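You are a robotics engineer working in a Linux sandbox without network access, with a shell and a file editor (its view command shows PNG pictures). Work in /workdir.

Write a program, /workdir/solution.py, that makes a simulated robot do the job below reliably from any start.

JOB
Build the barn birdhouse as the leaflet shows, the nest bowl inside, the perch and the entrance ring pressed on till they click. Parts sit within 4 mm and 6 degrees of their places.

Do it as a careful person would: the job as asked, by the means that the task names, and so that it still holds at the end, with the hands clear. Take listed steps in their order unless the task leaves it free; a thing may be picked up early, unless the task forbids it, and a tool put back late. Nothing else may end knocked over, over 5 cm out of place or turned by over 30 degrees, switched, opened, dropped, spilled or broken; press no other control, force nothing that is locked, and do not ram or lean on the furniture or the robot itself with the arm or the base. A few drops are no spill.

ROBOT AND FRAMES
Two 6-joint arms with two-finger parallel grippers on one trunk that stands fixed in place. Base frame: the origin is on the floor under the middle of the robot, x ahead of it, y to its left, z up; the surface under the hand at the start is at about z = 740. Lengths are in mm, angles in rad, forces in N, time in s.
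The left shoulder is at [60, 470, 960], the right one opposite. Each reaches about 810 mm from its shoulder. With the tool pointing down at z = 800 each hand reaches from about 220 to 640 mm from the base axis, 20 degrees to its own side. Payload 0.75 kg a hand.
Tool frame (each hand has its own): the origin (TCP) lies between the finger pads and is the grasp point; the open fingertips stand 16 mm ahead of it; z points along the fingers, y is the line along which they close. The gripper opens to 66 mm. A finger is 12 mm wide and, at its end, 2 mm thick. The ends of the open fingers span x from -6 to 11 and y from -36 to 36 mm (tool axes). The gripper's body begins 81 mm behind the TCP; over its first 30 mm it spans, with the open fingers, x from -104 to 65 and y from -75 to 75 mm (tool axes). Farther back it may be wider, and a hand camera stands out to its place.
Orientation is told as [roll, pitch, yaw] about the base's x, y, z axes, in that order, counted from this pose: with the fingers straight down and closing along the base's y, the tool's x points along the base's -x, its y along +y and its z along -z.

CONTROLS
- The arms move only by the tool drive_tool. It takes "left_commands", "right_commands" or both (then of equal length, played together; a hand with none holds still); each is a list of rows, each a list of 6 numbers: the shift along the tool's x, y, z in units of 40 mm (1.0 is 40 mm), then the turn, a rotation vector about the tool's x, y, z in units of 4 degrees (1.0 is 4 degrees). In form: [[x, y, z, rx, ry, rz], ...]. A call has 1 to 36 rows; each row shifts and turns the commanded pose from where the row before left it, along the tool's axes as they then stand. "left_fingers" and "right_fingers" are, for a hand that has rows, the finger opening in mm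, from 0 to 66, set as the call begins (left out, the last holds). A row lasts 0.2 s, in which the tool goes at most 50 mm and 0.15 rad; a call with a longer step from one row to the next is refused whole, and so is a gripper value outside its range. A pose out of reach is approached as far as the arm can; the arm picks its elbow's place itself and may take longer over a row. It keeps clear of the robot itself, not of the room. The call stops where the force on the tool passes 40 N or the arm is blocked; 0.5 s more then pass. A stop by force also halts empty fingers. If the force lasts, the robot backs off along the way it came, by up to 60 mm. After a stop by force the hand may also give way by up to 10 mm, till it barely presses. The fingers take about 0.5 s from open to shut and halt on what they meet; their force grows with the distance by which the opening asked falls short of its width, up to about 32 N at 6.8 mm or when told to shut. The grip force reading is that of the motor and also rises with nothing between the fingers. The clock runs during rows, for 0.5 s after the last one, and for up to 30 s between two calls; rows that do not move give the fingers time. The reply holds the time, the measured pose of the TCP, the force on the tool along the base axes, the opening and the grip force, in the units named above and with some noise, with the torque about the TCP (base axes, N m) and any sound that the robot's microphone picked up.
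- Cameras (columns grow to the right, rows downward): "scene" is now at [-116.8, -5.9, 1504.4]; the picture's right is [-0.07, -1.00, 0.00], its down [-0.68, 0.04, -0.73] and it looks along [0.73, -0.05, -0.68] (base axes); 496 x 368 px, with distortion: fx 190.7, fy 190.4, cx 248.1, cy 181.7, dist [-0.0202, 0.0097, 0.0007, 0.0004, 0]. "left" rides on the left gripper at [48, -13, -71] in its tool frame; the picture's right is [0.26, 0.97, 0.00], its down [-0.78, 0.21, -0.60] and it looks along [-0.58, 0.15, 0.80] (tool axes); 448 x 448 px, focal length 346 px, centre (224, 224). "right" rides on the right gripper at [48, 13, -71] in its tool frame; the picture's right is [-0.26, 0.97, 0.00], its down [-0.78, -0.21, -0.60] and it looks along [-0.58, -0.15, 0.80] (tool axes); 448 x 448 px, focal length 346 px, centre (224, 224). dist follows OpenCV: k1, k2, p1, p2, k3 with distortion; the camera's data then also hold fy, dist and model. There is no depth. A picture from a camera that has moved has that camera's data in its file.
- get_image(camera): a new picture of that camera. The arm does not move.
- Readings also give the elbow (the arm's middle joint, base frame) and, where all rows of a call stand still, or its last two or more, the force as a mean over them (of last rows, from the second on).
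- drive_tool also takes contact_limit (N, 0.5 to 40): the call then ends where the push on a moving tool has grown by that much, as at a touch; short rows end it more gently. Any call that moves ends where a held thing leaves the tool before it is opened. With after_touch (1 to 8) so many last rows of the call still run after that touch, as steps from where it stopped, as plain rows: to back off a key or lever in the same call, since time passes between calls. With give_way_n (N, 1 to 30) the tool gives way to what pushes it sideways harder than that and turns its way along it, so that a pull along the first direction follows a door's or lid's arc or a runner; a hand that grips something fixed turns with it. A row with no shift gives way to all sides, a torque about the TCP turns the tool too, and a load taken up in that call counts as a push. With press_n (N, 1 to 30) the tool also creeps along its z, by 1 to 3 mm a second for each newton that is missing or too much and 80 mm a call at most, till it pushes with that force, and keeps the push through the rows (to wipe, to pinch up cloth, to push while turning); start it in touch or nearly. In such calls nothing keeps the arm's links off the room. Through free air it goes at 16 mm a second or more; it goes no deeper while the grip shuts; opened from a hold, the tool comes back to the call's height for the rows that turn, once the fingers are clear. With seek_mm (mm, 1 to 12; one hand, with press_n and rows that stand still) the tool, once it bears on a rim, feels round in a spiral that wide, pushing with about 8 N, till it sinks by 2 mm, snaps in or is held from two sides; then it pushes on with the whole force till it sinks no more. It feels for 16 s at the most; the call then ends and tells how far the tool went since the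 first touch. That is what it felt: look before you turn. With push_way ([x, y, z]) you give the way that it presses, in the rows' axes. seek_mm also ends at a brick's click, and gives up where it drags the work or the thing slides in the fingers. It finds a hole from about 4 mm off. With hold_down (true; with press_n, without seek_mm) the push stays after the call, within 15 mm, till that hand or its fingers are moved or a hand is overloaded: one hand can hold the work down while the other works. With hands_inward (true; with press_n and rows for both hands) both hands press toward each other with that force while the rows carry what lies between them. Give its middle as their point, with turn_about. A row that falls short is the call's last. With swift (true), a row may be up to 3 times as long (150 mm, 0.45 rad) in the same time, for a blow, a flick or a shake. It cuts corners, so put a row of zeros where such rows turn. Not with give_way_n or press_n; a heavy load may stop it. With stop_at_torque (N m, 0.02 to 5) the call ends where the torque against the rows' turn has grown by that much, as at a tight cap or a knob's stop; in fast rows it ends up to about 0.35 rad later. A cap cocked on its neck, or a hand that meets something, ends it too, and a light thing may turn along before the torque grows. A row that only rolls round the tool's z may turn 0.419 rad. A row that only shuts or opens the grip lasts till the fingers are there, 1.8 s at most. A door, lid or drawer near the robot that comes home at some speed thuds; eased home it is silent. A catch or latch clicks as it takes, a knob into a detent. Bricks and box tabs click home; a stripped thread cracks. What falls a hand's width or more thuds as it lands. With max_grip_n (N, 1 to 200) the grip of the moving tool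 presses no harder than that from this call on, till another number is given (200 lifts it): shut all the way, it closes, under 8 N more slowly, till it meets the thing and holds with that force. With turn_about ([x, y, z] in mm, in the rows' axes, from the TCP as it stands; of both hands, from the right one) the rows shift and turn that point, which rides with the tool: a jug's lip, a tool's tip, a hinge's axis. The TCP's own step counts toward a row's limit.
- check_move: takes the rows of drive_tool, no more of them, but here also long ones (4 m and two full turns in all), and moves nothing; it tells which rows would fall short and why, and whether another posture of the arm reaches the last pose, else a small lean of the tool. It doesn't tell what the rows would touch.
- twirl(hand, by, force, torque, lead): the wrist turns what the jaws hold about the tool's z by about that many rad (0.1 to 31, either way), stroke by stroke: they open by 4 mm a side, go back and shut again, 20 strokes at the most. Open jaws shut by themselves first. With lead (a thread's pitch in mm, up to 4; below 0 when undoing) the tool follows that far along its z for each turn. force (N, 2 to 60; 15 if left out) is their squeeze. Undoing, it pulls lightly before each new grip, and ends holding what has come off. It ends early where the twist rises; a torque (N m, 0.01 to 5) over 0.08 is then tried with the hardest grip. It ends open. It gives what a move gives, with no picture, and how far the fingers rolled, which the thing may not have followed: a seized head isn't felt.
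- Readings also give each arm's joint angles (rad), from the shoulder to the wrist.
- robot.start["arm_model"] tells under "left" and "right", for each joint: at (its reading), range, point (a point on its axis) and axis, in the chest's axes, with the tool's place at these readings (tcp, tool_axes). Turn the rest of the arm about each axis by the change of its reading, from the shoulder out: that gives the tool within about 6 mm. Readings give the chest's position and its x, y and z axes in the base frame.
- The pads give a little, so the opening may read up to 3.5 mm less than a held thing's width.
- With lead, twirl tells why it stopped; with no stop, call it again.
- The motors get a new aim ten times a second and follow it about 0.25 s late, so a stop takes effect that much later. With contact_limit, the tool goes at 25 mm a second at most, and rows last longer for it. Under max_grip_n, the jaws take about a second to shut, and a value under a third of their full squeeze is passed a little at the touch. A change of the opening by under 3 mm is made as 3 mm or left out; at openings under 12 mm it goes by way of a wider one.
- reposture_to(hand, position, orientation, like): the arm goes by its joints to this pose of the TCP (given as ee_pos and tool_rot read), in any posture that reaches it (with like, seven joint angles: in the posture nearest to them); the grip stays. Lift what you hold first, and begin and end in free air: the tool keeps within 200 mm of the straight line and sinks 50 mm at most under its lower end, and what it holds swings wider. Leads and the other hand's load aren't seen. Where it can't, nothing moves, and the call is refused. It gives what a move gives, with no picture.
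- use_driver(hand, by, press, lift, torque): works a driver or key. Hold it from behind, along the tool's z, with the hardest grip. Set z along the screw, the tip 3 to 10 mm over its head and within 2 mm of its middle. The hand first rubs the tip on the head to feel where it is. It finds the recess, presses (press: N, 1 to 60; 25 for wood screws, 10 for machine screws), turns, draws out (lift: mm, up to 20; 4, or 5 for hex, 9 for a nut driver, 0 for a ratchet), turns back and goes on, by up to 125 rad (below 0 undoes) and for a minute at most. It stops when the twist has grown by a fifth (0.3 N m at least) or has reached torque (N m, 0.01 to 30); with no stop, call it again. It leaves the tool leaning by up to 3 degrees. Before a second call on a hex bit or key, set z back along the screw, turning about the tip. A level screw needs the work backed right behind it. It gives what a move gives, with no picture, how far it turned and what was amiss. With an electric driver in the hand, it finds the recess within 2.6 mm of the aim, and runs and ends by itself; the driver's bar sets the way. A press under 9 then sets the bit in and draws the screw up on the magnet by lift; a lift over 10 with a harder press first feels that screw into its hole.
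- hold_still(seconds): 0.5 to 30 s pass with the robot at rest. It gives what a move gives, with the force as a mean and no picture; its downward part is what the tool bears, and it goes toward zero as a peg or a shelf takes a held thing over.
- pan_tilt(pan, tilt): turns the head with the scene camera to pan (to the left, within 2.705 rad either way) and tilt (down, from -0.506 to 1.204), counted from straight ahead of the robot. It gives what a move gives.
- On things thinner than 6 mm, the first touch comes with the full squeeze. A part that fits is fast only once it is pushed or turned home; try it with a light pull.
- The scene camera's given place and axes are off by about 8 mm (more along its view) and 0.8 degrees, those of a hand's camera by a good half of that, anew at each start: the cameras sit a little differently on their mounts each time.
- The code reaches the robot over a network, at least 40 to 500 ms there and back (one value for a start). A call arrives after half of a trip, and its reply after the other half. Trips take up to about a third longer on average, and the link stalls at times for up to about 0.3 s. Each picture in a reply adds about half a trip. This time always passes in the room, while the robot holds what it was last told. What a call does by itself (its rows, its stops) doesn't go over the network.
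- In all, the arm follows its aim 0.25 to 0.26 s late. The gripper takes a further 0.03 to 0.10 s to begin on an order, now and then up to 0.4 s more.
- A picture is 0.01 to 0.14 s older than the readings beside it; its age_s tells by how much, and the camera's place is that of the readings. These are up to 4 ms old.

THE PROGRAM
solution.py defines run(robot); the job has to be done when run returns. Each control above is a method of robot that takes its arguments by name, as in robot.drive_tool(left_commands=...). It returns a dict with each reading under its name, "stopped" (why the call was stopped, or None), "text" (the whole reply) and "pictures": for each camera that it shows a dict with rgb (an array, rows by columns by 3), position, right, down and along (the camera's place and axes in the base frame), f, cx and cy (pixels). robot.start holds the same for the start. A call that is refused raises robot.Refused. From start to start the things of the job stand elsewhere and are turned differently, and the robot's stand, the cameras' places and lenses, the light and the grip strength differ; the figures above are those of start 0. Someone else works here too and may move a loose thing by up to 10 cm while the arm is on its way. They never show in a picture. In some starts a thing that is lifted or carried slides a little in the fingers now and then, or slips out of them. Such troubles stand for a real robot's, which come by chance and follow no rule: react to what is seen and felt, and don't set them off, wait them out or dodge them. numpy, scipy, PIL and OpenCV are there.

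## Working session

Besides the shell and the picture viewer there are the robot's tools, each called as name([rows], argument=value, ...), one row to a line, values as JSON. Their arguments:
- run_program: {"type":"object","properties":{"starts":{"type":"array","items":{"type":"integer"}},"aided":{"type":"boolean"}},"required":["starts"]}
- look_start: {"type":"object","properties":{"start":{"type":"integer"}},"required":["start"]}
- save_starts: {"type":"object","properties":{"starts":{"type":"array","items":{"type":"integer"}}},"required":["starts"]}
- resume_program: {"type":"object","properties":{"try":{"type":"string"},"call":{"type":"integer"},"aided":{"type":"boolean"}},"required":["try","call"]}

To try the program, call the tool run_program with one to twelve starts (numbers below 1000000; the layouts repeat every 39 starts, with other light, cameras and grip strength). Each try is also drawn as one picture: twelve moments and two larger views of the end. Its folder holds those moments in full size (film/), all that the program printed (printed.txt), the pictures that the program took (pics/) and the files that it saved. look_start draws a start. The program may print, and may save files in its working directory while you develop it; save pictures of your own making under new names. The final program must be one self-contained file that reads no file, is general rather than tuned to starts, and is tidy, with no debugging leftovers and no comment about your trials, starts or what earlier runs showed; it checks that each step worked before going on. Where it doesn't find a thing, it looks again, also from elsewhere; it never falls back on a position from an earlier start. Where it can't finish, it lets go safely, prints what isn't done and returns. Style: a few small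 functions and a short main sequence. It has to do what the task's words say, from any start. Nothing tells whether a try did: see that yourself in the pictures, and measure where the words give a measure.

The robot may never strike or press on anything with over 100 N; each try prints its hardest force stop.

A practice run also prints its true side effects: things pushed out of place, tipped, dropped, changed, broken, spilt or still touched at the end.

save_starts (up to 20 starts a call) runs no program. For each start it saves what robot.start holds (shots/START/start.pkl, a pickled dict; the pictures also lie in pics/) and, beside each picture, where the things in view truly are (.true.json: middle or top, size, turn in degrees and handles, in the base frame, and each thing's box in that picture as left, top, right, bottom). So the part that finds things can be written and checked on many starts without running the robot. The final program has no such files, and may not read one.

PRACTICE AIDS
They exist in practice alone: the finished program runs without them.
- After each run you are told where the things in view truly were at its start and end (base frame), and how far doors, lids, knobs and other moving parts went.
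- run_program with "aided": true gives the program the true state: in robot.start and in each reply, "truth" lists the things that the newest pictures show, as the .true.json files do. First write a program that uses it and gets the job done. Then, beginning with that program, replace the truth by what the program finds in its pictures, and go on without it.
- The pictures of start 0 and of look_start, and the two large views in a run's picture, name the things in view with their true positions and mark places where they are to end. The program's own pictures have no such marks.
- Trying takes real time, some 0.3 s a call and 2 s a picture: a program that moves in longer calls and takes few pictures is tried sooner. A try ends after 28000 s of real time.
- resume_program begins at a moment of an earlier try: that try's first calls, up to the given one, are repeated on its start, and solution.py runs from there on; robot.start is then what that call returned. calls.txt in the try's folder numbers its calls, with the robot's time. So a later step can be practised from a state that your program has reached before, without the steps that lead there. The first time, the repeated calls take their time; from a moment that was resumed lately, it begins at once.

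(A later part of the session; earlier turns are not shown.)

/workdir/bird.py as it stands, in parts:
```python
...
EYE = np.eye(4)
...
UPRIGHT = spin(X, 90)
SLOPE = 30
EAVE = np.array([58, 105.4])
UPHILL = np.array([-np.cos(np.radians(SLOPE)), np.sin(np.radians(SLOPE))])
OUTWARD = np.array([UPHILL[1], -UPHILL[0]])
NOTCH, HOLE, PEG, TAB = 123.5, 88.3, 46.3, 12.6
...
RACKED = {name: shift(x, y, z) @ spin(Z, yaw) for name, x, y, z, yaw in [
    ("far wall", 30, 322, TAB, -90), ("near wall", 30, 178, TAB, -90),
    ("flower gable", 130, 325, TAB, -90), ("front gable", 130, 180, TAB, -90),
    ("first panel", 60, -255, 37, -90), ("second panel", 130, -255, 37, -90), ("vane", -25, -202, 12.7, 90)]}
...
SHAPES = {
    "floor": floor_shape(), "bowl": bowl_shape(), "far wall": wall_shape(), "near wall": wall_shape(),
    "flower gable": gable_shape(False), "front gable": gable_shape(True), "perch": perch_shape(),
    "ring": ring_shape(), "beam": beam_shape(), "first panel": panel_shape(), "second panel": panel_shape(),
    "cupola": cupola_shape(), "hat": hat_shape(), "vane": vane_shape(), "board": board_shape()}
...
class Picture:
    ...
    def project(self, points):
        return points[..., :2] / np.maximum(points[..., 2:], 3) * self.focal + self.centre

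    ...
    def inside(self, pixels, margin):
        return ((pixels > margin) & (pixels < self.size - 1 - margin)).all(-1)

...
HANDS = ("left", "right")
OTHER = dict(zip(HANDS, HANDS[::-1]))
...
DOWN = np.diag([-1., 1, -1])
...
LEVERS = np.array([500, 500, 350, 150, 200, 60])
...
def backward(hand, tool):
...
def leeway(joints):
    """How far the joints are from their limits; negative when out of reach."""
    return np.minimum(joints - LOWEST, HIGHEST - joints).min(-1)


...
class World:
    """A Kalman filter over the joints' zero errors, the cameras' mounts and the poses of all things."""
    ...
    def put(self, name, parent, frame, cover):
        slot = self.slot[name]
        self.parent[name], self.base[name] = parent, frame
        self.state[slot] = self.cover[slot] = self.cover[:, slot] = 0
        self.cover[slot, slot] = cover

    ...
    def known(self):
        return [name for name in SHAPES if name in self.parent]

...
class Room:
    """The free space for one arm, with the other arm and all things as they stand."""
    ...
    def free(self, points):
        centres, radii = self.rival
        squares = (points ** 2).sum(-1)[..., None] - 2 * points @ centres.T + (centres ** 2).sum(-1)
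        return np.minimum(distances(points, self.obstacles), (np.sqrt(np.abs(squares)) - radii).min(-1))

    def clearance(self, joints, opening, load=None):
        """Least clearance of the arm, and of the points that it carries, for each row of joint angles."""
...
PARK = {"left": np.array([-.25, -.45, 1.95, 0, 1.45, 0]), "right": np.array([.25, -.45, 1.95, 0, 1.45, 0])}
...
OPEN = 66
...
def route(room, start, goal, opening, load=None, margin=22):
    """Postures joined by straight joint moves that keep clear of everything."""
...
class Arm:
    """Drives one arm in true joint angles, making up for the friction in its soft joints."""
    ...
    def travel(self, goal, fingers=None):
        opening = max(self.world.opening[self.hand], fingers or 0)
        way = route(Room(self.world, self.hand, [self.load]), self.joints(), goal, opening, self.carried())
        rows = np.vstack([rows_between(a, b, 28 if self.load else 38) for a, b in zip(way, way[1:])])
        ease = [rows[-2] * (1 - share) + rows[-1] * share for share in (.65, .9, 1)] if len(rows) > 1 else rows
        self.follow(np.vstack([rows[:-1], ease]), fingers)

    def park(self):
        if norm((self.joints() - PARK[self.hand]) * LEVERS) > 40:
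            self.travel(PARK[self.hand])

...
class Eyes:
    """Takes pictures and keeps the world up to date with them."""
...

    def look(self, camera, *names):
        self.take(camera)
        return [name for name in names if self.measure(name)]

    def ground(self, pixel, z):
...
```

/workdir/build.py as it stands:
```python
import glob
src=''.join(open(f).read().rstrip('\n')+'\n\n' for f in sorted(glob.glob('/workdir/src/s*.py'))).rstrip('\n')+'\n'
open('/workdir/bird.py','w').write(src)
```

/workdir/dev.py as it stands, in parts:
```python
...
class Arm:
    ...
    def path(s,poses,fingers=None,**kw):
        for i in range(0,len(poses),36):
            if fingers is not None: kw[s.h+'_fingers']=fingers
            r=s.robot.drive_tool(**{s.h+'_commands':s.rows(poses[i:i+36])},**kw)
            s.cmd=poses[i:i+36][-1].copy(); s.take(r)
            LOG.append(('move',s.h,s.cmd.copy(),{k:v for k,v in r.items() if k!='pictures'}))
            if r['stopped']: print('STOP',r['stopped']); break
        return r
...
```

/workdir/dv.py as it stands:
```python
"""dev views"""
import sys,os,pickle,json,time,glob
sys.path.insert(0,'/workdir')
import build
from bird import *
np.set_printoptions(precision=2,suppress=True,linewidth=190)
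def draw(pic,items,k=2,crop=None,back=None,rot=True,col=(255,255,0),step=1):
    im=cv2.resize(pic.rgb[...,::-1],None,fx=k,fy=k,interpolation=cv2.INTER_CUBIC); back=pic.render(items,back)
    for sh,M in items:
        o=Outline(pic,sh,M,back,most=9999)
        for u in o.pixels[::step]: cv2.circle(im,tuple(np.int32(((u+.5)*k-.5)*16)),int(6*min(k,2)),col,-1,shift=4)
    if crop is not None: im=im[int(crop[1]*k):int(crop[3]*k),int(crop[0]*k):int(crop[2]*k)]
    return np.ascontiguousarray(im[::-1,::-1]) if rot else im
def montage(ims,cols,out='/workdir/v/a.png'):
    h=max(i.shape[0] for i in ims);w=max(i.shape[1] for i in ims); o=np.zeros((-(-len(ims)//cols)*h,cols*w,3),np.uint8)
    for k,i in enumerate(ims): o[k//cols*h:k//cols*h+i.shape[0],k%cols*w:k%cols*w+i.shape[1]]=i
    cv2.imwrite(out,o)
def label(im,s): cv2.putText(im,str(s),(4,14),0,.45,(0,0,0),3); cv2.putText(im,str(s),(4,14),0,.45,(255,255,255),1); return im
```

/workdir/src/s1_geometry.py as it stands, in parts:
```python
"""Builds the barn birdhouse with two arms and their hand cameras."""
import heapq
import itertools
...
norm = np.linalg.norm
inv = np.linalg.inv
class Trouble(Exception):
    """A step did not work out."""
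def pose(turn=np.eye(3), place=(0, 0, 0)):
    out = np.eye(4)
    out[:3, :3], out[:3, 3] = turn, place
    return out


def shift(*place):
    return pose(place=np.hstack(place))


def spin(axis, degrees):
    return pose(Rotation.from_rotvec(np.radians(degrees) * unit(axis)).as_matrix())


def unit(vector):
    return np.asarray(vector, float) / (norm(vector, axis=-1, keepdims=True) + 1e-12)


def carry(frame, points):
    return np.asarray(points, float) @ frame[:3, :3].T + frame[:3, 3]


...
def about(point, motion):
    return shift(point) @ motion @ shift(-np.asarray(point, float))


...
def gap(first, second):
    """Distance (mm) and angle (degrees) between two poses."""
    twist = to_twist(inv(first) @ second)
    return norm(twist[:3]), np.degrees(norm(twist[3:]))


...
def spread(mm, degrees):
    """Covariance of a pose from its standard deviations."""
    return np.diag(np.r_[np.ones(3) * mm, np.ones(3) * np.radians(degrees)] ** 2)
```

```bash
cd /workdir && cat > tab2.py <<'E'
import json
ab={'birdhouse floor':'F','nest bowl':'bw','ridge beam':'bm','wooden cupola':'cu','cupola roof':'ht','entrance ring':'rg','wooden perch':'pe','birdhouse project board':'B'}
for s in range(39):
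    d={}
    for c in ('scene','left','right'):
        for x in json.load(open(f'shots/{s}/pics/000_{c}.true.json'))['things']:
            if x['name'] in ab: d[ab[x['name']]]=x
    b=d['B']['centre']
    print(s,f"B{b[0]:.0f},{b[1]:.0f}",' '.join(f"{k}{d[k]['centre'][0]:.0f},{d[k]['centre'][1]:.0f}"+(f"/{d[k]['yaw']:.0f}" if k in('F','bm','pe') else '')+(f"t{d[k]['tilt']}" if d[k]['tilt'] not in(0,) and k!='pe' else '') if k in d else k+'?' for k in ('F','bw','bm','cu','ht','rg','pe')))
E
python tab2.py
```

```text
0 B450,-20 F460,-33/-103 bw372,-174 bm334,244/-87 cu340,365 ht284,101 rg313,-350 pe385,-387/-8
1 B453,-126 F391,-113/-89 bw360,-252 bm345,137/-93 cu407,204 ht299,193 rg320,-333 pe477,-453/133
2 B500,-20 F470,-20/-90 bw415,-152 bm471,175/25 cu359,364 ht340,301 rg500,-302 pe371,-326/73
3 B500,-20 F394,-40/-171 bw648,-60 bm438,161/22 cu? ht422,281 rg481,-305 pe?
4 B550,-70 F441,-48/2 bw547,-199 bm739,224/178t90 cu444,306 ht463,136 rg412,-270 pe432,-434/-39
5 B499,26 F567,-1/-96 bw407,-118 bm446,205/137 cu373,384 ht328,-64t15 rg329,-132t14 pe535,-312/80
6 B442,23 F412,23/-90 bw586,25 bm362,292/179 cu324,415 ht276,5 rg332,-198 pe321,-288/67
7 B500,-20 F470,-20/-90 bw637,-71 bm390,183/-44 cu370,372 ht333,20 rg333,-154 pe577,-386/162
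8 B502,-27 F488,-46/104 bw392,-187 bm402,210/115 cu484,347 ht352,100 rg375,-295 pe433,-407/-74
9 B500,-120 F422,-124/-55 bw603,-155 bm440,130/0 cu426,320 ht323,68t11 rg354,-351 pe?
10 B500,-20 F470,-20/-90 bw390,-180 bm440,230/0 cu493,348 ht340,351 rg331,-261 pe510,-316/-136
11 B500,30 F417,81/90 bw627,-89 bm353,256/-143 cu505,455 ht485,289 rg341,-259 pe511,-275/-113
12 B497,-21 F530,-36/-167 bw389,54 bm434,177/-123 cu356,361 ht365,-82 rg357,-301 pe?
13 B450,-120 F383,-141/-1 bw578,-151 bm391,84/0 cu340,273 ht299,106 rg314,-294 pe448,-415/70
14 B500,30 F597,-29/178 bw392,-149 bm297,290/176t90 cu386,373 ht? rg361,-303 pe459,-316/2
15 B500,-70 F521,-92/-94 bw390,-230 bm382,73/124 cu420,346t11 ht377,182 rg379,-299 pe589,-440/-138
16 B450,-20 F420,-20/-90 bw585,37 bm446,162/-174 cu312,325 ht303,222 rg353,-296 pe341,-385/-173
17 B450,30 F492,-18/70 bw340,-130 bm390,280/0 cu353,335 ht302,40 rg306,-239 pe469,-359/45
18 B448,-130 F404,-129/89 bw561,-225 bm426,93/17 cu? ht627,142t10 rg271,-184t12 pe461,-439/28
19 B450,-70 F486,-89/179 bw370,-241 bm430,136/-16 cu384,276 ht316,-120 rg271,-368t11 pe484,-437/-161
20 B500,30 F544,14/-91 bw390,-130 bm377,171/-87 cu479,394 ht383,281 rg358,-319 pe475,-375/-17
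21 B500,-120 F563,-175/-108 bw457,-7 bm297,140/-177t90 cu578,294t15 ht322,17t11 rg422,-370 pe511,-492/169
22 B500,-70 F564,-114/42 bw387,-129 bm445,112/2 cu447,255 ht489,169 rg418,-317 pe527,-365/-35
23 B500,30 F571,44/-80 bw408,-149 bm424,230/86 cu452,384 ht372,158 rg390,-220 pe384,-346/-41
24 B450,30 F420,30/-90 bw370,-94 bm418,214/165 cu435,380 ht340,237 rg288,-255 pe378,-273/-180
25 B500,-20 F471,-34/-90 bw390,-180 bm583,167/9 cu383,318 ht347,199 rg420,-268 pe?
26 B450,30 F420,30/-90 bw340,-130 bm401,217/169 cu387,400 ht432,333 rg284,-249 pe377,-310/-46
27 B500,-20 F555,-19/11 bw405,-140 bm428,197/168 cu438,313 ht? rg325,-9t13 pe367,-321/-10
28 B448,-77 F479,-102/-17 bw336,-235 bm426,198/-24 cu363,320 ht291,44 rg348,-349 pe336,-450/-94
29 B500,-120 F401,-71/-165 bw390,-280 bm440,130/0 cu385,278 ht581,171 rg328,-371t14 pe431,-450/-169
30 B450,-120 F500,-147/-120 bw340,-280 bm390,130/0 cu523,264 ht300,143 rg281,-395 pe391,-511/96
31 B500,-20 F523,-56/8 bw390,-180 bm355,197/-138 cu405,307 ht366,35 rg324,-280t12 pe490,-401/-155
32 B545,-126 F479,-115/12 bw460,-277 bm480,155/-164 cu? ht393,279t11 rg474,-356 pe509,-528/5
33 B450,30 F391,44/175 bw354,-109 bm430,237/13 cu430,349 ht286,433t14 rg379,-214 pe367,-326/71
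34 B450,-120 F420,-120/-90 bw590,-188 bm282,-40/167 cu414,275 ht289,138 rg467,-387 pe439,-475/121
35 B500,-20 F403,16/10 bw417,-152 bm437,256/0 cu508,391t17 ht355,348 rg336,-331 pe447,-400/-106
36 B500,-225 F566,-283/6 bw426,-156 bm475,-9/-165 cu448,183t16 ht339,38 rg334,-263 pe393,-604/-87
37 B450,-120 F380,-119/-107 bw586,-171 bm423,126/6 cu377,251 ht293,29 rg325,-339 pe435,-510/59
38 B500,-70 F409,-34/0 bw585,-186 bm332,239/2 cu426,329 ht369,105 rg425,-316 pe507,-467/-35
```

```bash
cd /workdir && cat > src/s8_plan.py <<'E'

# ---------------------------------------------------------------- grasps, places and plans

PAD = np.array([3.8, 0, 10])
BACK_OFF = 45


def holds(points, leans, yaws=(0, 180), liked=0, base=EYE):
    """Tool poses in a part's frame that close along its y and lean about it, with a cost for each."""
    return [(base @ spin(Z, yaw) @ pose(DOWN, point) @ spin(Y, lean) @ shift(-PAD), abs(lean - liked) / 15 + .5 * k)
            for yaw in yaws for k, point in enumerate(points) for lean in leans]


def turns(frame, step):
    return [frame @ spin(Z, yaw) for yaw in range(0, 360, step)]


class Part:
    """How a part is held, and where and how it goes in. Places and mouth are in the floor's frame."""

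    def __init__(self, width, grasps, places, mouth, depth, half, socket=False, play=24):
        self.width, self.opening = width, min(width + play, OPEN)
        self.grasps, self.costs = map(np.array, zip(*grasps))
        self.places, self.mouth, self.depth, self.half, self.socket = np.array(places), mouth, depth, half, socket


def wall_part(x):
    grasps = holds([(5, 0, 86), (25, 0, 86)], range(10, 71, 10), liked=40)
    return Part(8, grasps, turns(shift(x, 0, 0) @ spin(Z, 90), 180), shift(x, 0, 0), TAB, (4, 28))


def gable_part(y, step):
    grasps = holds([(29, 0, 104), (42, 0, 96)], range(10, 81, 10), liked=45)
    return Part(8, grasps, turns(shift(0, y, 0), step), shift(0, y, 0), TAB, (36, 4), play=30)


def panel_part(side):
    def on_slope(along, out):
        x, z = EAVE + along * UPHILL + out * OUTWARD
        return shift(side * x, 0, z) @ spin(Y, side * SLOPE)
    grasps = holds([(69, 0, 14), (69, 0, 0)], range(30, 91, 10), liked=55)
    places = turns(on_slope(20.65, 4) @ spin(Y, -side * 90) @ spin(Z, 90), 180)
    return Part(8, grasps, places, on_slope(24.85, 11), 11, (8, 58), True)


FRONT = shift(0, -58, 0)
RIDGE = NOTCH + 25
LEANS = (-40, -25, -10, 0, 10, 20, 30)
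PARTS = {
    "floor": Part(27, holds([(0, -36.1, -3)], LEANS[1:], (0,)) + holds([(0, 36.1, -3)], LEANS[1:], (90, 180, 270))
                  + holds([(0, -36.1, -3)], LEANS[1:], (90, 270)), [EYE], EYE, 0, (0, 0), play=4),
    "bowl": Part(50, holds([(0, 0, 24)], LEANS, range(0, 360, 30), 15), turns(shift(0, 0, -13), 30), EYE, 13, (22, 22)),
    "far wall": wall_part(54), "near wall": wall_part(-54),
    "flower gable": gable_part(54, 180), "front gable": gable_part(-54, 360),
    "perch": Part(13, [grasp for roll in range(0, 360, 30) for grasp in holds(
        [(9, 0, 1)], (20, 30, 38), (0,), 30, spin(Z, roll) @ spin(Y, -90)) + holds(
        [(-9, 0, 1)], (-20, -32, -45), (180,), 0, spin(Z, roll) @ spin(Y, -90))],
        turns(FRONT @ shift(0, -18, PEG) @ UPRIGHT, 30), FRONT @ shift(0, -8.8, PEG) @ UPRIGHT, 8.8, (3, 3), True),
    "ring": Part(48, holds([(0, 0, 2.5)], LEANS, range(0, 360, 30)), turns(FRONT @ shift(0, -6, HOLE) @ UPRIGHT, 30),
                 FRONT @ shift(0, -6, HOLE) @ UPRIGHT, 6, (17, 17), True),
    "beam": Part(14, holds([(0, 0, 13), (25, 0, 13), (-25, 0, 13)], LEANS + (40, 50), liked=20, base=spin(Z, 90)),
                 turns(shift(0, 0, NOTCH), 180), shift(0, 0, NOTCH + 11), 11, (7, 58)),
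    "first panel": panel_part(1), "second panel": panel_part(-1),
    "cupola": Part(28, holds([(0, 0, 17)], LEANS + (40,), range(0, 360, 90), 20), turns(shift(0, 0, RIDGE), 90),
                   shift(0, 0, RIDGE + 10), 10, (5, 5), True),
    "hat": Part(26, holds([(0, 0, 16.5)], LEANS + (40,), range(0, 360, 90), 20), turns(shift(0, 0, RIDGE + 28), 180),
                shift(0, 0, RIDGE + 35), 7, (5, 5), True),
    "vane": Part(6, holds([(0, 0, 15)], LEANS + (40, 50), liked=20), [shift(0, 0, RIDGE + 51.5) @ spin(Z, 180)],
                 shift(0, 0, RIDGE + 51.5), 12.7, (6, 3)),
}


def stations(name, frames, way):
    """Tool poses at a part, backed off from it and with it drawn out, for each of its poses and grasps."""
    tools = np.array(frames)[:, None] @ PARTS[name].grasps
    return np.stack([tools, tools @ shift(0, 0, -BACK_OFF), shift(way) @ tools], 2)


def ease(hand, name, frames, way, room=None):
    """How much room (mm) an arm has at those stations, for each pose and grasp; negative if none."""
    joints = backward(hand, stations(name, frames, way))
    value = np.minimum(leeway(joints).min(2) * 80, 12)
    if room and (value > 0).any():
        clear = room.clearance(joints[value > 0].reshape(-1, 6), PARTS[name].opening)
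        value[value > 0] = np.minimum(value[value > 0], clear.reshape(-1, 3).min(1) * 3)
    return value


def best_move(world, name, source, targets, way, rough=False):
    """The easiest way to carry a part straight to one of the target poses: (ease, hand, grasp, target)."""
    options = []
    for hand in HANDS:
        room = None if rough else Room(world, hand, [name], PARK[OTHER[hand]])
        value = np.minimum(ease(hand, name, [source], Z * 30, room), ease(hand, name, targets, way, room))
        target, grasp = np.unravel_index(np.argmax(value - PARTS[name].costs + 99 * (value > 0)), value.shape)
        options.append((value[target, grasp], hand, grasp, target))
    return max(options, key=lambda option: option[0] - PARTS[name].costs[option[2]] + 99 * (option[0] > 0))


def mounting(world, name, source, site, rough=False):
    part = PARTS[name]
    return best_move(world, name, source, site @ part.places, (site @ part.mouth)[:3, 2] * (part.depth + 15), rough)
E
cat > tr.py <<'E'
"""truth layouts as frames"""
from dv import *
ab={'birdhouse floor':'floor','nest bowl':'bowl','ridge beam':'beam','wooden cupola':'cupola','cupola roof':'hat','entrance ring':'ring','wooden perch':'perch','birdhouse project board':'board'}
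def frames(things):
    out={}
    for x in things:
        n=ab.get(x['name']); c=np.array(x['centre']); R=spin(Z,x['yaw'])
        if n=='board': out[n]=shift(c[:2],746)@spin(Z,x['yaw']+90)
        elif n=='floor': out[n]=shift(c)@R@shift(0,10,13)
        elif n=='perch': out[n]=shift(c[:2],752.5)@R@spin(X,90)
        elif n=='beam': out[n]=shift(c)@R@(spin(Y,90) if x['tilt']>45 else EYE)@shift(0,0,-15.5)
        elif n: out[n]=shift(c)@R@shift(0,0,{'bowl':-17,'cupola':-17.5,'hat':-11.75,'ring':0}[n])
    return out
def layout(s):
    d={}
    for c in ('scene','left','right'): d.update(frames(json.load(open(f'/workdir/shots/{s%39}/pics/000_{c}.true.json'))['things']))
    for n,f in RACKED.items(): d[n]=d['board']@f
    return d
def world_of(d):
    w=World()
    for h in HANDS: w.read[h]=PARK[h]; w.opening[h]=66
    for n,f in d.items(): w.put(n,None,f,spread(1,1))
    return w
E
cat > t1.py <<'E'
from tr import *
seen=set()
for s in range(39):
    d=layout(s); b=d['board']; key=tuple(np.round(b[:2,3]/25))
    if key in seen: continue
    seen.add(key)
    print(s,b[:2,3])
    for y in (-20,0,20,40):
        w=world_of({n:f for n,f in d.items() if n in RACKED or n=='board'})
        site=shift(b[0,3]-95,y,772); w.put('floor',None,site,spread(1,1)); o=[]
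        for n in PARTS:
            if n=='floor': continue
            if n in RACKED:
                v,h,g,t=mounting(w,n,d[n],site); G=PARTS[n].grasps[g]
                o.append(f"{n[:2]+n.split()[-1][0]} {v:.0f}{h[0]}{np.degrees(np.arccos(-G[2,2])):.0f}")
            w.put(n,'floor',PARTS[n].places[0],spread(1,1))
        print('   ',y,' | '.join(o))
E
time python t1.py
```

```text
0 [450. -20.]
    -20 faw 12l40 | new 12l40 | flg 12l40 | frg 12l40 | fip 10r60 | sep 10r60 | vav 2r10
    0 faw 12l40 | new 12l40 | flg 12l40 | frg 12l40 | fip 10r60 | sep 10r60 | vav -13r10
    20 faw 12l40 | new 12l40 | flg 12l40 | frg 12l40 | fip 10r60 | sep 10r60 | vav -13r20
    40 faw 12l40 | new 12l40 | flg 12l40 | frg 12l40 | fip 10r60 | sep 10r60 | vav -25r25
1 [ 453. -126.]
    -20 faw 12l40 | new 12l40 | flg 12l40 | frg 7l50 | fip 10r60 | sep 6r60 | vav 12r20
    0 faw 12l40 | new 12l40 | flg 12l40 | frg 7l50 | fip 10r60 | sep 6r60 | vav 12r30
    20 faw 12l40 | new 12l40 | flg 12l40 | frg 7l50 | fip 10r60 | sep 6r60 | vav 12r30
    40 faw 12l40 | new 12l40 | flg 12l40 | frg 7l50 | fip 10r60 | sep 6r60 | vav -4r30
2 [500. -20.]
    -20 faw -6l50 | new 12l40 | flg 11l40 | frg 4l50 | fip 10r60 | sep 4r50 | vav -34r25
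    0 faw 4l50 | new 12l40 | flg 11l40 | frg 4l50 | fip 10r60 | sep 4r50 | vav -34r25
    20 faw 12l40 | new 12l40 | flg 11l40 | frg 4l50 | fip 10r60 | sep 0r60 | vav -38l20
    40 faw 12l40 | new 12l40 | flg 11l40 | frg 4l50 | fip 10r60 | sep -1r60 | vav -38l20
4 [550. -70.]
    -20 faw -8l30 | new 12l40 | flg -38l40 | frg -38l40 | fip 5r60 | sep -38l50 | vav -2r40
    0 faw -4l70 | new 12l40 | flg -38l40 | frg -38l40 | fip 5r60 | sep -38l50 | vav -2r40
    20 faw 2l70 | new 12l40 | flg -38l40 | frg -38l40 | fip 5r60 | sep -38l50 | vav -4r40
    40 faw 7l60 | new 12l40 | flg -38l40 | frg -38l40 | fip 5r60 | sep -38l50 | vav -38l20
5 [499.  26.]
    -20 faw -6l50 | new 12l40 | flg 12l40 | frg 8l40 | fip 10r60 | sep 4r50 | vav -6r30
    0 faw 5l50 | new 12l40 | flg 12l40 | frg 11l40 | fip 10r60 | sep 4r50 | vav -6r30
    20 faw 12l40 | new 12l40 | flg 12l40 | frg 11l40 | fip 10r60 | sep -2r60 | vav -6r30
    40 faw 12l40 | new 12l40 | flg 12l40 | frg 11l40 | fip 10r60 | sep -2r60 | vav -38l20
6 [442.  23.]
    -20 faw 12l40 | new 12l40 | flg 12l40 | frg 12l40 | fip 10r60 | sep 10r60 | vav -12r10
    0 faw 12l40 | new 12l40 | flg 12l40 | frg 12l40 | fip 10r60 | sep 10r60 | vav -14r10
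    20 faw 12l40 | new 12l40 | flg 12l40 | frg 12l40 | fip 10r60 | sep 10r60 | vav -31l50
    40 faw 12l40 | new 12l40 | flg 12l40 | frg 12l40 | fip 10r60 | sep 10r60 | vav -31l50
9 [ 500. -120.]
    -20 faw -6l50 | new 12l70 | flg 7l50 | frg -14l70 | fip 10r60 | sep 1r40 | vav 11r25
    0 faw 4l50 | new 12l70 | flg 7l50 | frg -14l70 | fip 10r60 | sep -5r40 | vav -2r30
    20 faw 12l40 | new 12l70 | flg 7l50 | frg -14l70 | fip 10r60 | sep -8r50 | vav -4r30
    40 faw 12l40 | new 12l70 | flg 7l50 | frg -14l70 | fip 10r60 | sep -6r30 | vav -22r40
15 [500. -70.]
    -20 faw -6l50 | new 12l40 | flg 10l40 | frg -5l50 | fip 10r60 | sep 4r50 | vav -5r20
    0 faw 4l50 | new 12l40 | flg 10l40 | frg -5l50 | fip 10r60 | sep 4r50 | vav -10r20
    20 faw 12l40 | new 12l40 | flg 10l40 | frg -5l50 | fip 10r60 | sep -2r50 | vav -26r30
    40 faw 12l40 | new 12l40 | flg 10l40 | frg -5l50 | fip 10r60 | sep -3r60 | vav -38l20
19 [450. -70.]
    -20 faw 12l40 | new 12l40 | flg 12l40 | frg 12l40 | fip 10r60 | sep 10r60 | vav 12r20
    0 faw 12l40 | new 12l40 | flg 12l40 | frg 12l40 | fip 10r60 | sep 10r60 | vav 12r20
    20 faw 12l40 | new 12l40 | flg 12l40 | frg 12l40 | fip 10r60 | sep 10r60 | vav 2r25
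    40 faw 12l40 | new 12l40 | flg 12l40 | frg 12l40 | fip 10r60 | sep 10r60 | vav -12r30
32 [ 545. -126.]
    -20 faw -3l30 | new 12l60 | flg -38l40 | frg -38l40 | fip 4r50 | sep -38l50 | vav -8r30
    0 faw -1l20 | new 12l60 | flg -38l40 | frg -38l40 | fip 4r50 | sep -38l50 | vav -9r30
    20 faw 1l60 | new 12l60 | flg -38l40 | frg -38l40 | fip 4r50 | sep -38l50 | vav -17r50
    40 faw 8l60 | new 12l60 | flg -38l40 | frg -38l40 | fip 4r50 | sep -38l50 | vav -17r50
36 [ 500. -225.]
    -20 faw -1r70 | new 12r70 | flg -6l60 | frg -38l40 | fip 4r50 | sep -20r30 | vav 12r30
    0 faw 4l50 | new 12r70 | flg -6l60 | frg -38l40 | fip 4r50 | sep -20r30 | vav 12r30
    20 faw 12l40 | new 12r70 | flg -6l60 | frg -38l40 | fip 4r50 | sep -23r30 | vav 12r40
    40 faw 12l40 | new 9r70 | flg -6l60 | frg -38l40 | fip 5r50 | sep -23r30 | vav -1r40
real	0m11.649s
user	0m10.688s
sys	0m0.973s
```

```bash
cd /workdir && python -c "
import pickle
s=pickle.load(open('shots/0/start.pkl','rb'))
print(s.keys())
for j in s['arm_model']['left']['joints']: print(j)
print(s['text'][:600])
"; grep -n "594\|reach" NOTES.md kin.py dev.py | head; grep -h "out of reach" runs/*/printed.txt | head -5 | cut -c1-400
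```

```text
dict_keys(['stopped', 'text', 'time', 'left_ee_pos', 'left_tool_rot', 'left_ft_force', 'left_moment', 'left_gripper_width', 'left_gripper_force', 'left_joint angles', 'left_elbow', 'right_ee_pos', 'right_tool_rot', 'right_ft_force', 'right_moment', 'right_gripper_width', 'right_gripper_force', 'right_joint angles', 'right_elbow', 'chest position', 'chest axes', 'head pan, tilt', 'pictures', 'arm_model'])
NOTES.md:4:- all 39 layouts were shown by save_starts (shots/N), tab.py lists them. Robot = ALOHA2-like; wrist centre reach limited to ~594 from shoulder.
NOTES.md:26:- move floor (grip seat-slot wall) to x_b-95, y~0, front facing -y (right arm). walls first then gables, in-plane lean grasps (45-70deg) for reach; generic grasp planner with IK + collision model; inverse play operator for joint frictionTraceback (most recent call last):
  File "<string>", line 5, in <module>
    for j in s['arm_model']['left']['joints']: print(j)
             ~~~~~~~~~~~~~~~~~~~~~~^^^^^^^^^^
KeyError: 'joints'
```

```bash
cd /workdir && python -c "
import pickle
s=pickle.load(open('shots/0/start.pkl','rb'))
print(s['arm_model']['left'])
print(s['left_joint angles'])
"; head -30 kin.py
```

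```text
{'at': [0.68155, 0.02409, 0.0, 1.48911, -0.00122, 1.64166, 0.67963], 'range': [[-3.05433, 3.05433], [-1.81514, 1.22173], [0.0, 0.0], [0.03491, 3.10669], [-3.05433, 3.05433], [-1.8326, 2.19911], [-3.05433, 3.05433]], 'point': [[60.0, 470.0, -48.1], [60.0, 470.0, 0.0], [60.0, 470.0, 0.0], [111.9, 427.9, 298.5], [266.9, 302.1, 310.0], [344.5, 239.2, 315.7], [343.4, 240.2, 211.0]], 'axis': [[0.0, 0.0, -1.0], [0.63, 0.7766, 0.0], [0.0, 0.0, 0.0], [0.63, 0.7766, 0.0], [-0.7753, 0.629, -0.0575], [0.63, 0.7766, 0.0012], [0.0096, -0.0093, 0.9999]], 'slides': [False, False, False, False, False, False, False], 'tcp': [342.6, 241.1, 116.0], 'tool_axes': [[-1.0, 0.001, 0.0088], [0.0011, 1.0, 0.0093], [-0.0088, 0.0093, -0.9999]]}
[0.682, 0.024, 0.0, 1.489, -0.002, 1.642, 0.679]
import numpy as np
from scipy.spatial.transform import Rotation as Rot
DOWN=np.diag([-1.,1,-1])
def T(R=np.eye(3),p=(0,0,0)):
    M=np.eye(4);M[:3,:3]=R;M[:3,3]=p;return M
def rot(ax,a):
    c,s=np.cos(a),np.sin(a)
    return np.array({'x':[[1,0,0],[0,c,-s],[0,s,c]],'y':[[c,0,s],[0,1,0],[-s,0,c]],'z':[[c,-s,0],[s,c,0],[0,0,1]]}[ax],float)
def ori(yaw,pitch=0,roll=0): return Rot.from_euler('xyz',np.radians([roll,pitch,yaw])).as_matrix()@DOWN
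def rpose(r,h): return T(Rot.from_euler('xyz',r[h+'_tool_rot']).as_matrix()@DOWN,r[h+'_ee_pos'])
def rv(R): return Rot.from_matrix(R[:3,:3]).as_rotvec()
UP,FORE,HAND=305.94,300.0,199.7
SH={'left':np.array([60,470,959.9]),'right':np.array([60,-470,959.9])}
# own joints: heading, upper arm from vertical, elbow bend, forearm roll, wrist bend, tool roll
def fk(h,q):
    A=rot('z',q[0])@rot('y',q[1]); e=SH[h]+A[:,2]*UP
    B=A@rot('y',q[2]); w=e+B[:,2]*FORE
    C=B@rot('z',q[3])@rot('y',q[4])@rot('z',q[5])
    return T(C,w+C[:,2]*HAND)
def ik(h,M,flip=False):
    w=M[:3,3]-M[:3,2]*HAND-SH[h]; d=np.linalg.norm(w)
    c=np.clip((d*d-UP*UP-FORE*FORE)/(2*UP*FORE),-1,1); q2=np.arccos(c)
    q0=np.arctan2(w[1],w[0]); q1=np.arctan2(np.hypot(w[0],w[1]),w[2])-np.arctan2(FORE*np.sin(q2),UP+FORE*c)
    N=(rot('z',q0)@rot('y',q1+q2)).T@M[:3,:3]
    s=-1 if flip else 1
    q4=s*np.arccos(np.clip(N[2,2],-1,1)); q3=np.arctan2(s*N[1,2],s*N[0,2]); q5=np.arctan2(s*N[2,1],-s*N[2,0])
    return np.array([q0,q1,q2,q3,q4,q5]),d
```

```bash
cd /workdir && python - <<'E'
import re
s=open('src/s8_plan.py').read()
s=s[:s.index('def stations')]+'''def ease(hand, tools, way, room, opening):
    """How much room (mm) an arm has at these tool poses, backed off from them and drawn along the way."""
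    joints = backward(hand, np.stack([tools, tools @ shift(0, 0, -BACK_OFF), shift(way) @ tools], -3))
    value = np.minimum(leeway(joints).min(-1) * 80, 12)
    if room and (value > 0).any():
        clear = room.clearance(joints[value > 0].reshape(-1, 6), opening)
        value[value > 0] = np.minimum(value[value > 0], clear.reshape(-1, 3).min(1) * 3)
    return value


class Move:
    """The easiest hand and grasp for carrying a part straight to one of the target poses."""

    def __init__(self, world, name, source, targets, way=Z * 30, rough=False):
        part, self.merit = PARTS[name], -np.inf
        rocks = np.array([about(PAD, spin(X, angle)) for angle in ((0, -5, 5, -9, 9) if name in RACKED else (0,))])
        for hand in HANDS:
            room = None if rough else Room(world, hand, [name], PARK[OTHER[hand]])
            picks = ease(hand, source @ part.grasps @ rocks[:, None], Z * 30, room, part.opening)
            picks -= np.array([0, 3, 3, 6, 6])[:len(rocks), None] * (picks > 0) * picks / 13
            value = np.minimum(picks.max(0), ease(hand, np.array(targets)[:, None] @ part.grasps, way, room, part.opening))
            merit = value - part.costs + 20 * (value > 0)
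            target, grasp = np.unravel_index(merit.argmax(), merit.shape)
            if merit.max() > self.merit:
                self.merit, self.ease, self.hand, self.target = merit.max(), value[target, grasp], hand, target
                self.grasp = part.grasps[grasp]
                self.pick = self.grasp @ rocks[picks[:, grasp].argmax()]


def mounting(world, name, source, site, rough=False):
    part = PARTS[name]
    return Move(world, name, source, site @ part.places, (site @ part.mouth)[:3, 2] * (part.depth + 15), rough)
'''
s=s.replace('''    "vane": Part(6, holds([(0, 0, 15)], LEANS + (40, 50), liked=20), [shift(0, 0, RIDGE + 51.5) @ spin(Z, 180)],
                 shift(0, 0, RIDGE + 51.5), 12.7, (6, 3)),''','''    "vane": Part(49, holds([(0, 1, 31)], LEANS + (40,), liked=20, base=spin(Z, 90)),
                 [shift(0, 0, RIDGE + 51.5) @ spin(Z, 180)], shift(0, 0, RIDGE + 51.5), 12.7, (6, 3)),''')
open('src/s8_plan.py','w').write(s)
E
cat > t1.py <<'E'
from tr import *
seen=set()
def desc(m):
    G=m.grasp; lean=np.degrees(np.arctan2(G[2,0],-G[2,2]))
    return f"{m.ease:.0f}{m.hand[0]}{lean:.0f}/{gap(G,m.pick)[1]:.0f}"
for s in range(39):
    d=layout(s); b=d['board']; key=tuple(np.round(b[:2,3]/25))
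    if key in seen: continue
    seen.add(key)
    print(s,b[:2,3])
    for y in (0,20,40):
        w=world_of({n:f for n,f in d.items() if n in RACKED or n=='board'})
        site=shift(b[0,3]-95,y,772); w.put('floor',None,site,spread(1,1)); o=[]
        for n in PARTS:
            if n=='floor': continue
            if n in RACKED:
                m=mounting(w,n,d[n],site)
                o.append(f"{n[:2]+n.split()[-1][0]} {desc(m)}")
            w.put(n,'floor',PARTS[n].places[0],spread(1,1))
        print('   ',y,' | '.join(o))
E
time python t1.py
```

```text
0 [450. -20.]
    0 faw 12l40/0 | new 12l40/0 | flg 12l40/0 | frg 12l40/0 | fip 10r60/0 | sep 10r60/0 | vav 12r20/0
    20 faw 12l40/0 | new 12l40/0 | flg 12l40/0 | frg 12l40/0 | fip 10r60/0 | sep 10r60/0 | vav 12r20/0
    40 faw 12l40/0 | new 12l40/0 | flg 12l40/0 | frg 12l40/0 | fip 10r60/0 | sep 10r60/0 | vav 12r30/0
1 [ 453. -126.]
    0 faw 12l40/0 | new 12l40/0 | flg 12l40/0 | frg 7l50/0 | fip 10r60/0 | sep 9r60/5 | vav 9r20/5
    20 faw 12l40/0 | new 12l40/0 | flg 12l40/0 | frg 7l50/0 | fip 10r60/0 | sep 9r60/5 | vav 9r20/5
    40 faw 12l40/0 | new 12l40/0 | flg 12l40/0 | frg 7l50/0 | fip 10r60/0 | sep 9r60/5 | vav 9r40/5
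2 [500. -20.]
    0 faw 4l50/0 | new 12l40/0 | flg 11l40/0 | frg 9l40/5 | fip 10r60/0 | sep 6r60/9 | vav 12r30/0
    20 faw 12l40/0 | new 12l40/0 | flg 11l40/0 | frg 9l40/5 | fip 10r60/0 | sep 6r60/9 | vav 12r30/0
    40 faw 12l40/0 | new 12l40/0 | flg 11l40/0 | frg 9l40/5 | fip 10r60/0 | sep -0r70/5 | vav 12r40/0
4 [550. -70.]
    0 faw -4l70/0 | new 12l40/0 | flg -2l50/9 | frg -17l70/9 | fip 8r60/5 | sep -3r40/9 | vav 9r40/5
    20 faw 2l70/0 | new 12l40/0 | flg -2l50/9 | frg -17l70/9 | fip 8r60/5 | sep -2r40/9 | vav 4r40/5
    40 faw 7l60/0 | new 12l40/0 | flg -2l50/9 | frg -17l70/9 | fip 8r60/5 | sep -10r50/9 | vav -1r40/5
5 [499.  26.]
    0 faw 5l50/0 | new 12l40/0 | flg 12l40/0 | frg 11l40/0 | fip 10r60/0 | sep 5r60/9 | vav 12r30/0
    20 faw 12l40/0 | new 12l40/0 | flg 12l40/0 | frg 11l40/0 | fip 10r60/0 | sep 5r60/9 | vav 12r30/0
    40 faw 12l40/0 | new 12l40/0 | flg 12l40/0 | frg 11l40/0 | fip 10r60/0 | sep -1r60/9 | vav 12r40/0
6 [442.  23.]
    0 faw 12l40/0 | new 12l40/0 | flg 12l40/0 | frg 12l40/0 | fip 10r60/0 | sep 10r60/0 | vav 12r20/0
    20 faw 12l40/0 | new 12l40/0 | flg 12l40/0 | frg 12l40/0 | fip 10r60/0 | sep 10r60/0 | vav 12r20/0
    40 faw 12l40/0 | new 12l40/0 | flg 12l40/0 | frg 12l40/0 | fip 10r60/0 | sep 10r60/0 | vav 12r30/0
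9 [ 500. -120.]
    0 faw 4l50/0 | new 12l70/0 | flg 9l40/5 | frg 3l50/9 | fip 10r60/0 | sep 4r50/9 | vav 9r40/5
    20 faw 12l40/0 | new 12l70/0 | flg 9l40/5 | frg 3l50/9 | fip 10r60/0 | sep 3r60/9 | vav 9r40/5
    40 faw 12l40/0 | new 12l70/0 | flg 9l40/5 | frg 3l50/9 | fip 10r60/0 | sep -1r60/9 | vav 9r40/5
15 [500. -70.]
    0 faw 4l50/0 | new 12l40/0 | flg 10l40/0 | frg 7l50/5 | fip 10r60/0 | sep 5r60/9 | vav 11r40/0
    20 faw 12l40/0 | new 12l40/0 | flg 10l40/0 | frg 7l50/5 | fip 10r60/0 | sep 5r60/9 | vav 11r40/0
    40 faw 12l40/0 | new 12l40/0 | flg 10l40/0 | frg 7l50/5 | fip 10r60/0 | sep -1r60/9 | vav 11r40/0
19 [450. -70.]
    0 faw 12l40/0 | new 12l40/0 | flg 12l40/0 | frg 12l40/0 | fip 10r60/0 | sep 10r60/0 | vav 12r20/0
    20 faw 12l40/0 | new 12l40/0 | flg 12l40/0 | frg 12l40/0 | fip 10r60/0 | sep 10r60/0 | vav 12r20/0
    40 faw 12l40/0 | new 12l40/0 | flg 12l40/0 | frg 12l40/0 | fip 10r60/0 | sep 10r60/0 | vav 12r40/0
32 [ 545. -126.]
    0 faw -1l20/0 | new 12l60/0 | flg 4l50/9 | frg -21l70/9 | fip 5r60/9 | sep -18r40/9 | vav 6r40/9
    20 faw 1l60/0 | new 12l60/0 | flg 4l50/9 | frg -21l70/9 | fip 5r60/9 | sep -18r40/9 | vav 6r40/9
    40 faw 8l60/0 | new 12l60/0 | flg 4l50/9 | frg -21l70/9 | fip 5r60/9 | sep -18r40/9 | vav -2r-40/9
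36 [ 500. -225.]
    0 faw 4l50/0 | new 12r70/0 | flg 6l50/9 | frg -38l40/0 | fip 4r50/0 | sep 1r50/9 | vav 4r40/9
    20 faw 12l40/0 | new 12r70/0 | flg 6l50/9 | frg -38l40/0 | fip 4r50/0 | sep -2r50/9 | vav 4r40/9
    40 faw 12l40/0 | new 9r70/0 | flg 6l50/9 | frg -38l40/0 | fip 5r50/0 | sep -6r30/9 | vav 4r40/9
real	0m15.952s
user	0m15.565s
sys	0m0.444s
```

```bash
cd /workdir && cat >> src/s8_plan.py <<'E'


VIEWS = np.array([spin(Z, azimuth) @ spin(Y, 90 + elevation) @ spin(Z, roll) for azimuth in range(0, 360, 15)
                  for elevation in (12, 25, 38, 50, 62, 75) for roll in range(0, 360, 30)])


def vantages(world, hand, point, distance, wish, unlike=(), ignore=()):
    """Postures with a free view of a point, best first: along the wished direction, and unlike earlier ones."""
    reaches = [shift(point) @ VIEWS @ shift(0, 0, -distance * scale) for scale in (1, 1.3)]
    cameras = np.vstack(reaches) @ spin(X, -11)
    joints = backward(hand, cameras @ inv(world.pose(hand + " eye", hand)))
    cost = norm(unit(point - cameras[:, :3, 3]) - unit(wish), axis=1) * norm(wish) * 1500
    cost += norm((joints - world.joints(hand)) * LEVERS, axis=1) * .4 + np.repeat([0, 250], len(VIEWS))
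    if len(unlike):
        cost -= norm((joints[:, None] - unlike) * [1.5, 1.5, 1.5, 1, 1.5, .6], axis=2).min(1) * 500
    room, sight = Room(world, hand), Room(world, hand, ignore)
    for k in sorted(np.flatnonzero(leeway(joints) > .06), key=cost.__getitem__):
        ray = point + np.outer(np.linspace(25, distance * .8, 20), unit(cameras[k, :3, 3] - point))
        if sight.free(ray).min() > 4 and room.clearance(joints[k], OPEN)[0] > 28:
            yield joints[k]
E
cat > src/s9_scout.py <<'E'

# ---------------------------------------------------------------- finding the parts

SMALL = ("beam", "bowl", "hat", "ring", "cupola", "perch")
SWEEPS = [(-70, 0), (-60, 290), (-60, -290), (110, -70), (-80, 150), (-80, -150), (90, 330), (-150, 380), (-150, -380),
          (60, -380), (170, 250)]


class Scout:
    """Moves the hand cameras about to calibrate the arms and to find things."""

    def __init__(self, robot):
        self.robot, self.world = robot, World()
        self.arms = {hand: Arm(robot, self.world, hand) for hand in HANDS}
        self.eyes = Eyes(robot, self.world)

    def watch(self, hand, point, distance, wish, unlike=(), ignore=()):
        """Takes a picture of a point. False where the arm can't get a view."""
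        for joints in itertools.islice(vantages(self.world, hand, point, distance, wish, unlike, ignore), 3):
            with contextlib.suppress(Trouble):
                self.arms[hand].travel(joints, OPEN)
                self.eyes.take(hand)
                return True
        return False

    def nearer(self, point):
        """The hand on a point's side; the other arm is parked."""
        hand = "left" if point[1] > 0 else "right"
        self.arms[OTHER[hand]].park()
        return hand

    def overview(self):
        """Finds the board and the floor with the head's camera."""
        for arm in self.arms.values():
            arm.park()
        for pan, tilt in ((0, .9), (-.25, .8), (.25, 1)):
            self.robot.pan_tilt(pan=pan, tilt=tilt)
            self.eyes.take("scene")
            if self.eyes.spot("board") and self.eyes.spot("floor"):
                for name, frame in RACKED.items():
                    self.world.put(name, "board", frame, spread(.8, 1))
                return
        raise Trouble("the board or the floor is not in sight")

    def calibrate(self, hand):
        """Views the floor from unlike postures, which tells the arm's errors."""
        used = []
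        self.arms[OTHER[hand]].park()
        for distance in (300, 250, 280, 230, 250):
            if self.watch(hand, self.world.pose("floor")[:3, 3], distance, -Z * .4, used):
                used.append(self.world.joints(hand))
                if self.eyes.measure("floor") or self.eyes.spot("floor"):
                    self.eyes.measure_all(RACKED)

    def sweep(self, names):
        """Looks over the board, place by place, till these things are found."""
        for x, y in SWEEPS:
            missing = [name for name in names if name not in self.world.parent]
            point = carry(self.world.pose("board"), (x, y, 15))
            if missing and self.watch(self.nearer(point), point, 290, -Z, ignore=SHAPES):
                self.eyes.measure_all(self.world.known())
                for name in missing:
                    self.eyes.spot(name)

    def survey(self):
        self.overview()
        for hand in HANDS:
            self.calibrate(hand)
        self.sweep(SMALL)
E
python - <<'E'
s=open('/workdir/src/s1_geometry.py').read()
s=s.replace("import heapq","import contextlib\nimport heapq")
open('/workdir/src/s1_geometry.py','w').write(s)
s=open('/workdir/src/s7_eyes.py').read()
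s=s.replace('''    def look(self, camera, *names):
        self.take(camera)
        return [name for name in names if self.measure(name)]
''','''    def in_view(self, name):
        centre = carry(self.world.pose(name, self.eye), SHAPES[name].boxes[0].mean(0))
        return 30 < centre[2] < 480 and self.picture.inside(self.picture.project(centre), 0)

    def measure_all(self, names):
        return [name for name in names if name != "board" and self.in_view(name) and self.measure(name)]
''')
open('/workdir/src/s7_eyes.py','w').write(s)
E
cat > devrun.py <<'E'
"""dev wrapper: logging, overlays, checkpoints"""
import sys,os,pickle,time,copy,traceback
sys.path.insert(0,'/workdir')
import bird
from bird import *
np.set_printoptions(precision=2,suppress=True,linewidth=190)
class Proxy:
    def __init__(s,robot,n=0): s._r=robot; s.n=n; s.start=robot.start; s.Refused=robot.Refused; s.t=0; s.last=None
    def __getattr__(s,k):
        f=getattr(s._r,k)
        def call(**kw):
            s.n+=1; r=f(**kw); s.t=r.get('time',s.t); s.last=r
            if r.get('stopped') or r.get('heard') or 'out of reach' in r.get('text',''): log('  !!',k,r.get('stopped'),r.get('heard'),r['text'][:260].replace('\n',' | '))
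            return r
        return call
P=[None]; SH=[0]
def log(*a):
    print(f'[{P[0].n} {P[0].t:.0f}s]',*a,file=LOGF,flush=True)
bird.log=log
def snap(world):
    w=copy.copy(world); w.state=world.state.copy(); w.cover=world.cover.astype(np.float64).copy()
    for k in ('parent','base','read','opening'): setattr(w,k,dict(getattr(world,k)))
    return w
_take=Eyes.take
def take(s,camera):
    _take(s,camera); SH[0]=P[0].n
    s.rec=dict(n=P[0].n,data=P[0].last['pictures'][camera],camera=camera,cast=s.cast[camera].copy(),before=snap(s.world),fits=[],truth=P[0].last.get('truth'),mount=s.mount)
    dump(s)
def dump(s):
    s.rec['after']=snap(s.world); pickle.dump(s.rec,open(f'look_{s.rec["n"]:04d}.pkl','wb'))
Eyes.take=take
_measure=Eyes.measure
def measure(s,name,*a,**k):
    s.last=None; p0=s.world.pose(name,s.eye) if name in s.world.parent else None
    ok=_measure(s,name,*a,**k); f=s.last
    if f is not None:
        g=gap(p0,f.frame)
        log(f'    {s.eye[0]} {name}: {"ok" if ok else "NO"} q{f.quality:.2f} n{f.count} s{f.surprise:.1f} d{g[0]:.1f}/{g[1]:.1f}')
        s.rec['fits'].append((name,f.frame,ok,f.quality)); dump(s)
    return ok
Eyes.measure=measure
_spot=Eyes.spot
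def spot(s,name,*a,**k):
    t=time.time(); ok=_spot(s,name,*a,**k)
    if ok:
        F=s.world.pose(name); log(f'    {s.eye[0]} spot {name}: {F[:3,3].round(0)} yaw {np.degrees(np.arctan2(F[1,0],F[0,0])):.0f} ({time.time()-t:.1f}s)')
        s.rec['fits'].append((name,s.world.pose(name,s.eye),ok,0)); dump(s)
    return ok
Eyes.spot=spot
def checkpoint(b,tag=''):
    r=b.robot; b.robot=b.eyes.robot=None
    for a in b.arms.values(): a.robot=None
    pickle.dump(b,open(f'ck_{r.n:04d}.pkl','wb')); attach(b,r); log('== checkpoint',tag)
def attach(b,r):
    b.robot=b.eyes.robot=r
    for a in b.arms.values(): a.robot=r
def begin(robot,n=0):
    global LOGF
    LOGF=open('log.txt','w'); P[0]=Proxy(robot,n); return P[0]
def resume(robot,folder,n):
    r=begin(robot,n); b=pickle.load(open(f'/workdir/runs/{folder}/ck_{n:04d}.pkl','rb')); attach(b,r); return b
E
cat > solution.py <<'E'
import sys; sys.path.insert(0,'/workdir')
from devrun import *
def run(robot):
    r=begin(robot); b=Scout(r)
    try:
        b.survey()
    except Exception: log(traceback.format_exc())
    checkpoint(b)
    for h in HANDS: log(h,b.world.state[b.world.slot[h]]*1000,b.world.state[b.world.slot[h+' eye']],np.sqrt(np.diag(b.world.cover))[b.world.slot[h]]*1000)
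    for n in b.world.known(): log(n,b.world.pose(n)[:3,3])
E
python build.py
cat > t1.py <<'E'
from tr import *
d=layout(0); w=world_of(d); s=pickle.load(open('shots/0/start.pkl','rb'))
class R: start=s
e=Eyes(R,w)
for hand in HANDS:
  used=[]
  for dist in (300,250,280,230,250):
    t=time.time(); j=next(vantages(w,hand,d['floor'][:3,3],dist,-Z*.4,used)); t1=time.time()
    way=route(Room(w,hand),w.joints(hand),j,66); w.read[hand]=j; used.append(j)
    print(hand,j,w.pose(hand+' eye')[:3,3],len(way),round(t1-t,2),round(time.time()-t1,2))
  w.read[hand]=PARK[hand]
for x,y in SWEEPS:
    p=carry(d['board'],(x,y,15)); hand='left' if p[1]>0 else 'right'
    j=next(vantages(w,hand,p,290,-Z,ignore=SHAPES),None)
    if j is not None: w.read[hand]=j; print(p,hand,j,w.pose(hand+' eye')[:3,3]); w.read[hand]=PARK[hand]
    else: print(p,None)
E
python t1.py
```

```text
left [-0.66  0.51  1.58 -1.12  0.56 -1.08] [ 399.32   86.72 1036.88] 2 0.11 0.09
left [-1.01  0.34  2.05  2.64  0.44  0.63] [ 322.02  112.47 1020.96] 2 0.13 0.09
left [-1.06  0.54  1.15  0.45  0.88  2.67] [ 388.16   11.86 1123.6 ] 2 0.11 0.09
left [-0.84  0.57  2.18 -2.84  0.6   2.63] [262.94 171.56 834.17] 2 0.59 0.08
left [-1.06  0.45  1.52  0.46  0.42 -2.89] [ 322.36    4.24 1058.96] 2 0.3 0.09
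right [0.7  0.43 1.52 0.43 0.56 2.25] [ 430.92 -102.49 1061.78] 2 0.01 0.09
right [ 0.93  0.48  2.07 -2.85  0.53 -0.8 ] [ 330.58 -115.6   963.51] 2 0.04 0.08
right [ 0.83  0.5   1.43 -0.23  0.62 -2.63] [ 450.99 -105.25 1042.46] 2 0.06 0.09
right [ 0.78  0.51  1.97  2.62  0.36 -0.62] [ 341.71 -109.17  948.19] 2 0.03 0.08
right [0.63 0.48 1.8  1.56 0.31 1.37] [ 439.37 -148.62  992.74] 2 0.47 0.06
[380. -20. 761.] right [0.77 0.36 1.69 0.68 0.56 1.86] [ 360.57  -92.5  1041.12]
[390. 270. 761.] left [-0.29  0.01  2.02 -0.57  0.92 -0.97] [ 317.5   289.43 1041.12]
[ 390. -310.  761.] right [ 0.25 -0.11  2.13  0.51  0.83  1.21] [ 314.94 -310.   1041.12]
[560. -90. 761.] right [0.59 0.54 1.43 0.27 0.49 2.49] [ 506.93 -143.07 1041.12]
[370. 130. 761.] left [-0.54  0.15  1.95 -0.81  0.72 -1.28] [ 332.47  195.   1041.12]
[ 370. -170.  761.] right [0.42 0.09 2.02 0.82 0.8  1.17] [ 332.47 -235.   1041.12]
[540. 310. 761.] left [-0.2   0.2   1.89 -0.59  0.47 -1.82] [ 467.5   329.43 1041.12]
[300. 360. 761.] left [-0.3  -0.19  2.12 -0.27  1.22 -0.7 ] [ 227.5   340.57 1041.12]
[ 300. -400.  761.] right [ 0.17 -0.26  2.17  0.27  1.21  0.83] [ 235.   -362.47 1041.12]
[ 510. -400.  761.] right [ 0.25  0.08  1.99 -0.48  0.55 -2.23] [ 445.   -437.53 1041.12]
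[620. 230. 761.] left [-0.35  0.48  1.52 -0.26  0.45 -2.52] [ 555.    267.53 1041.12]
```

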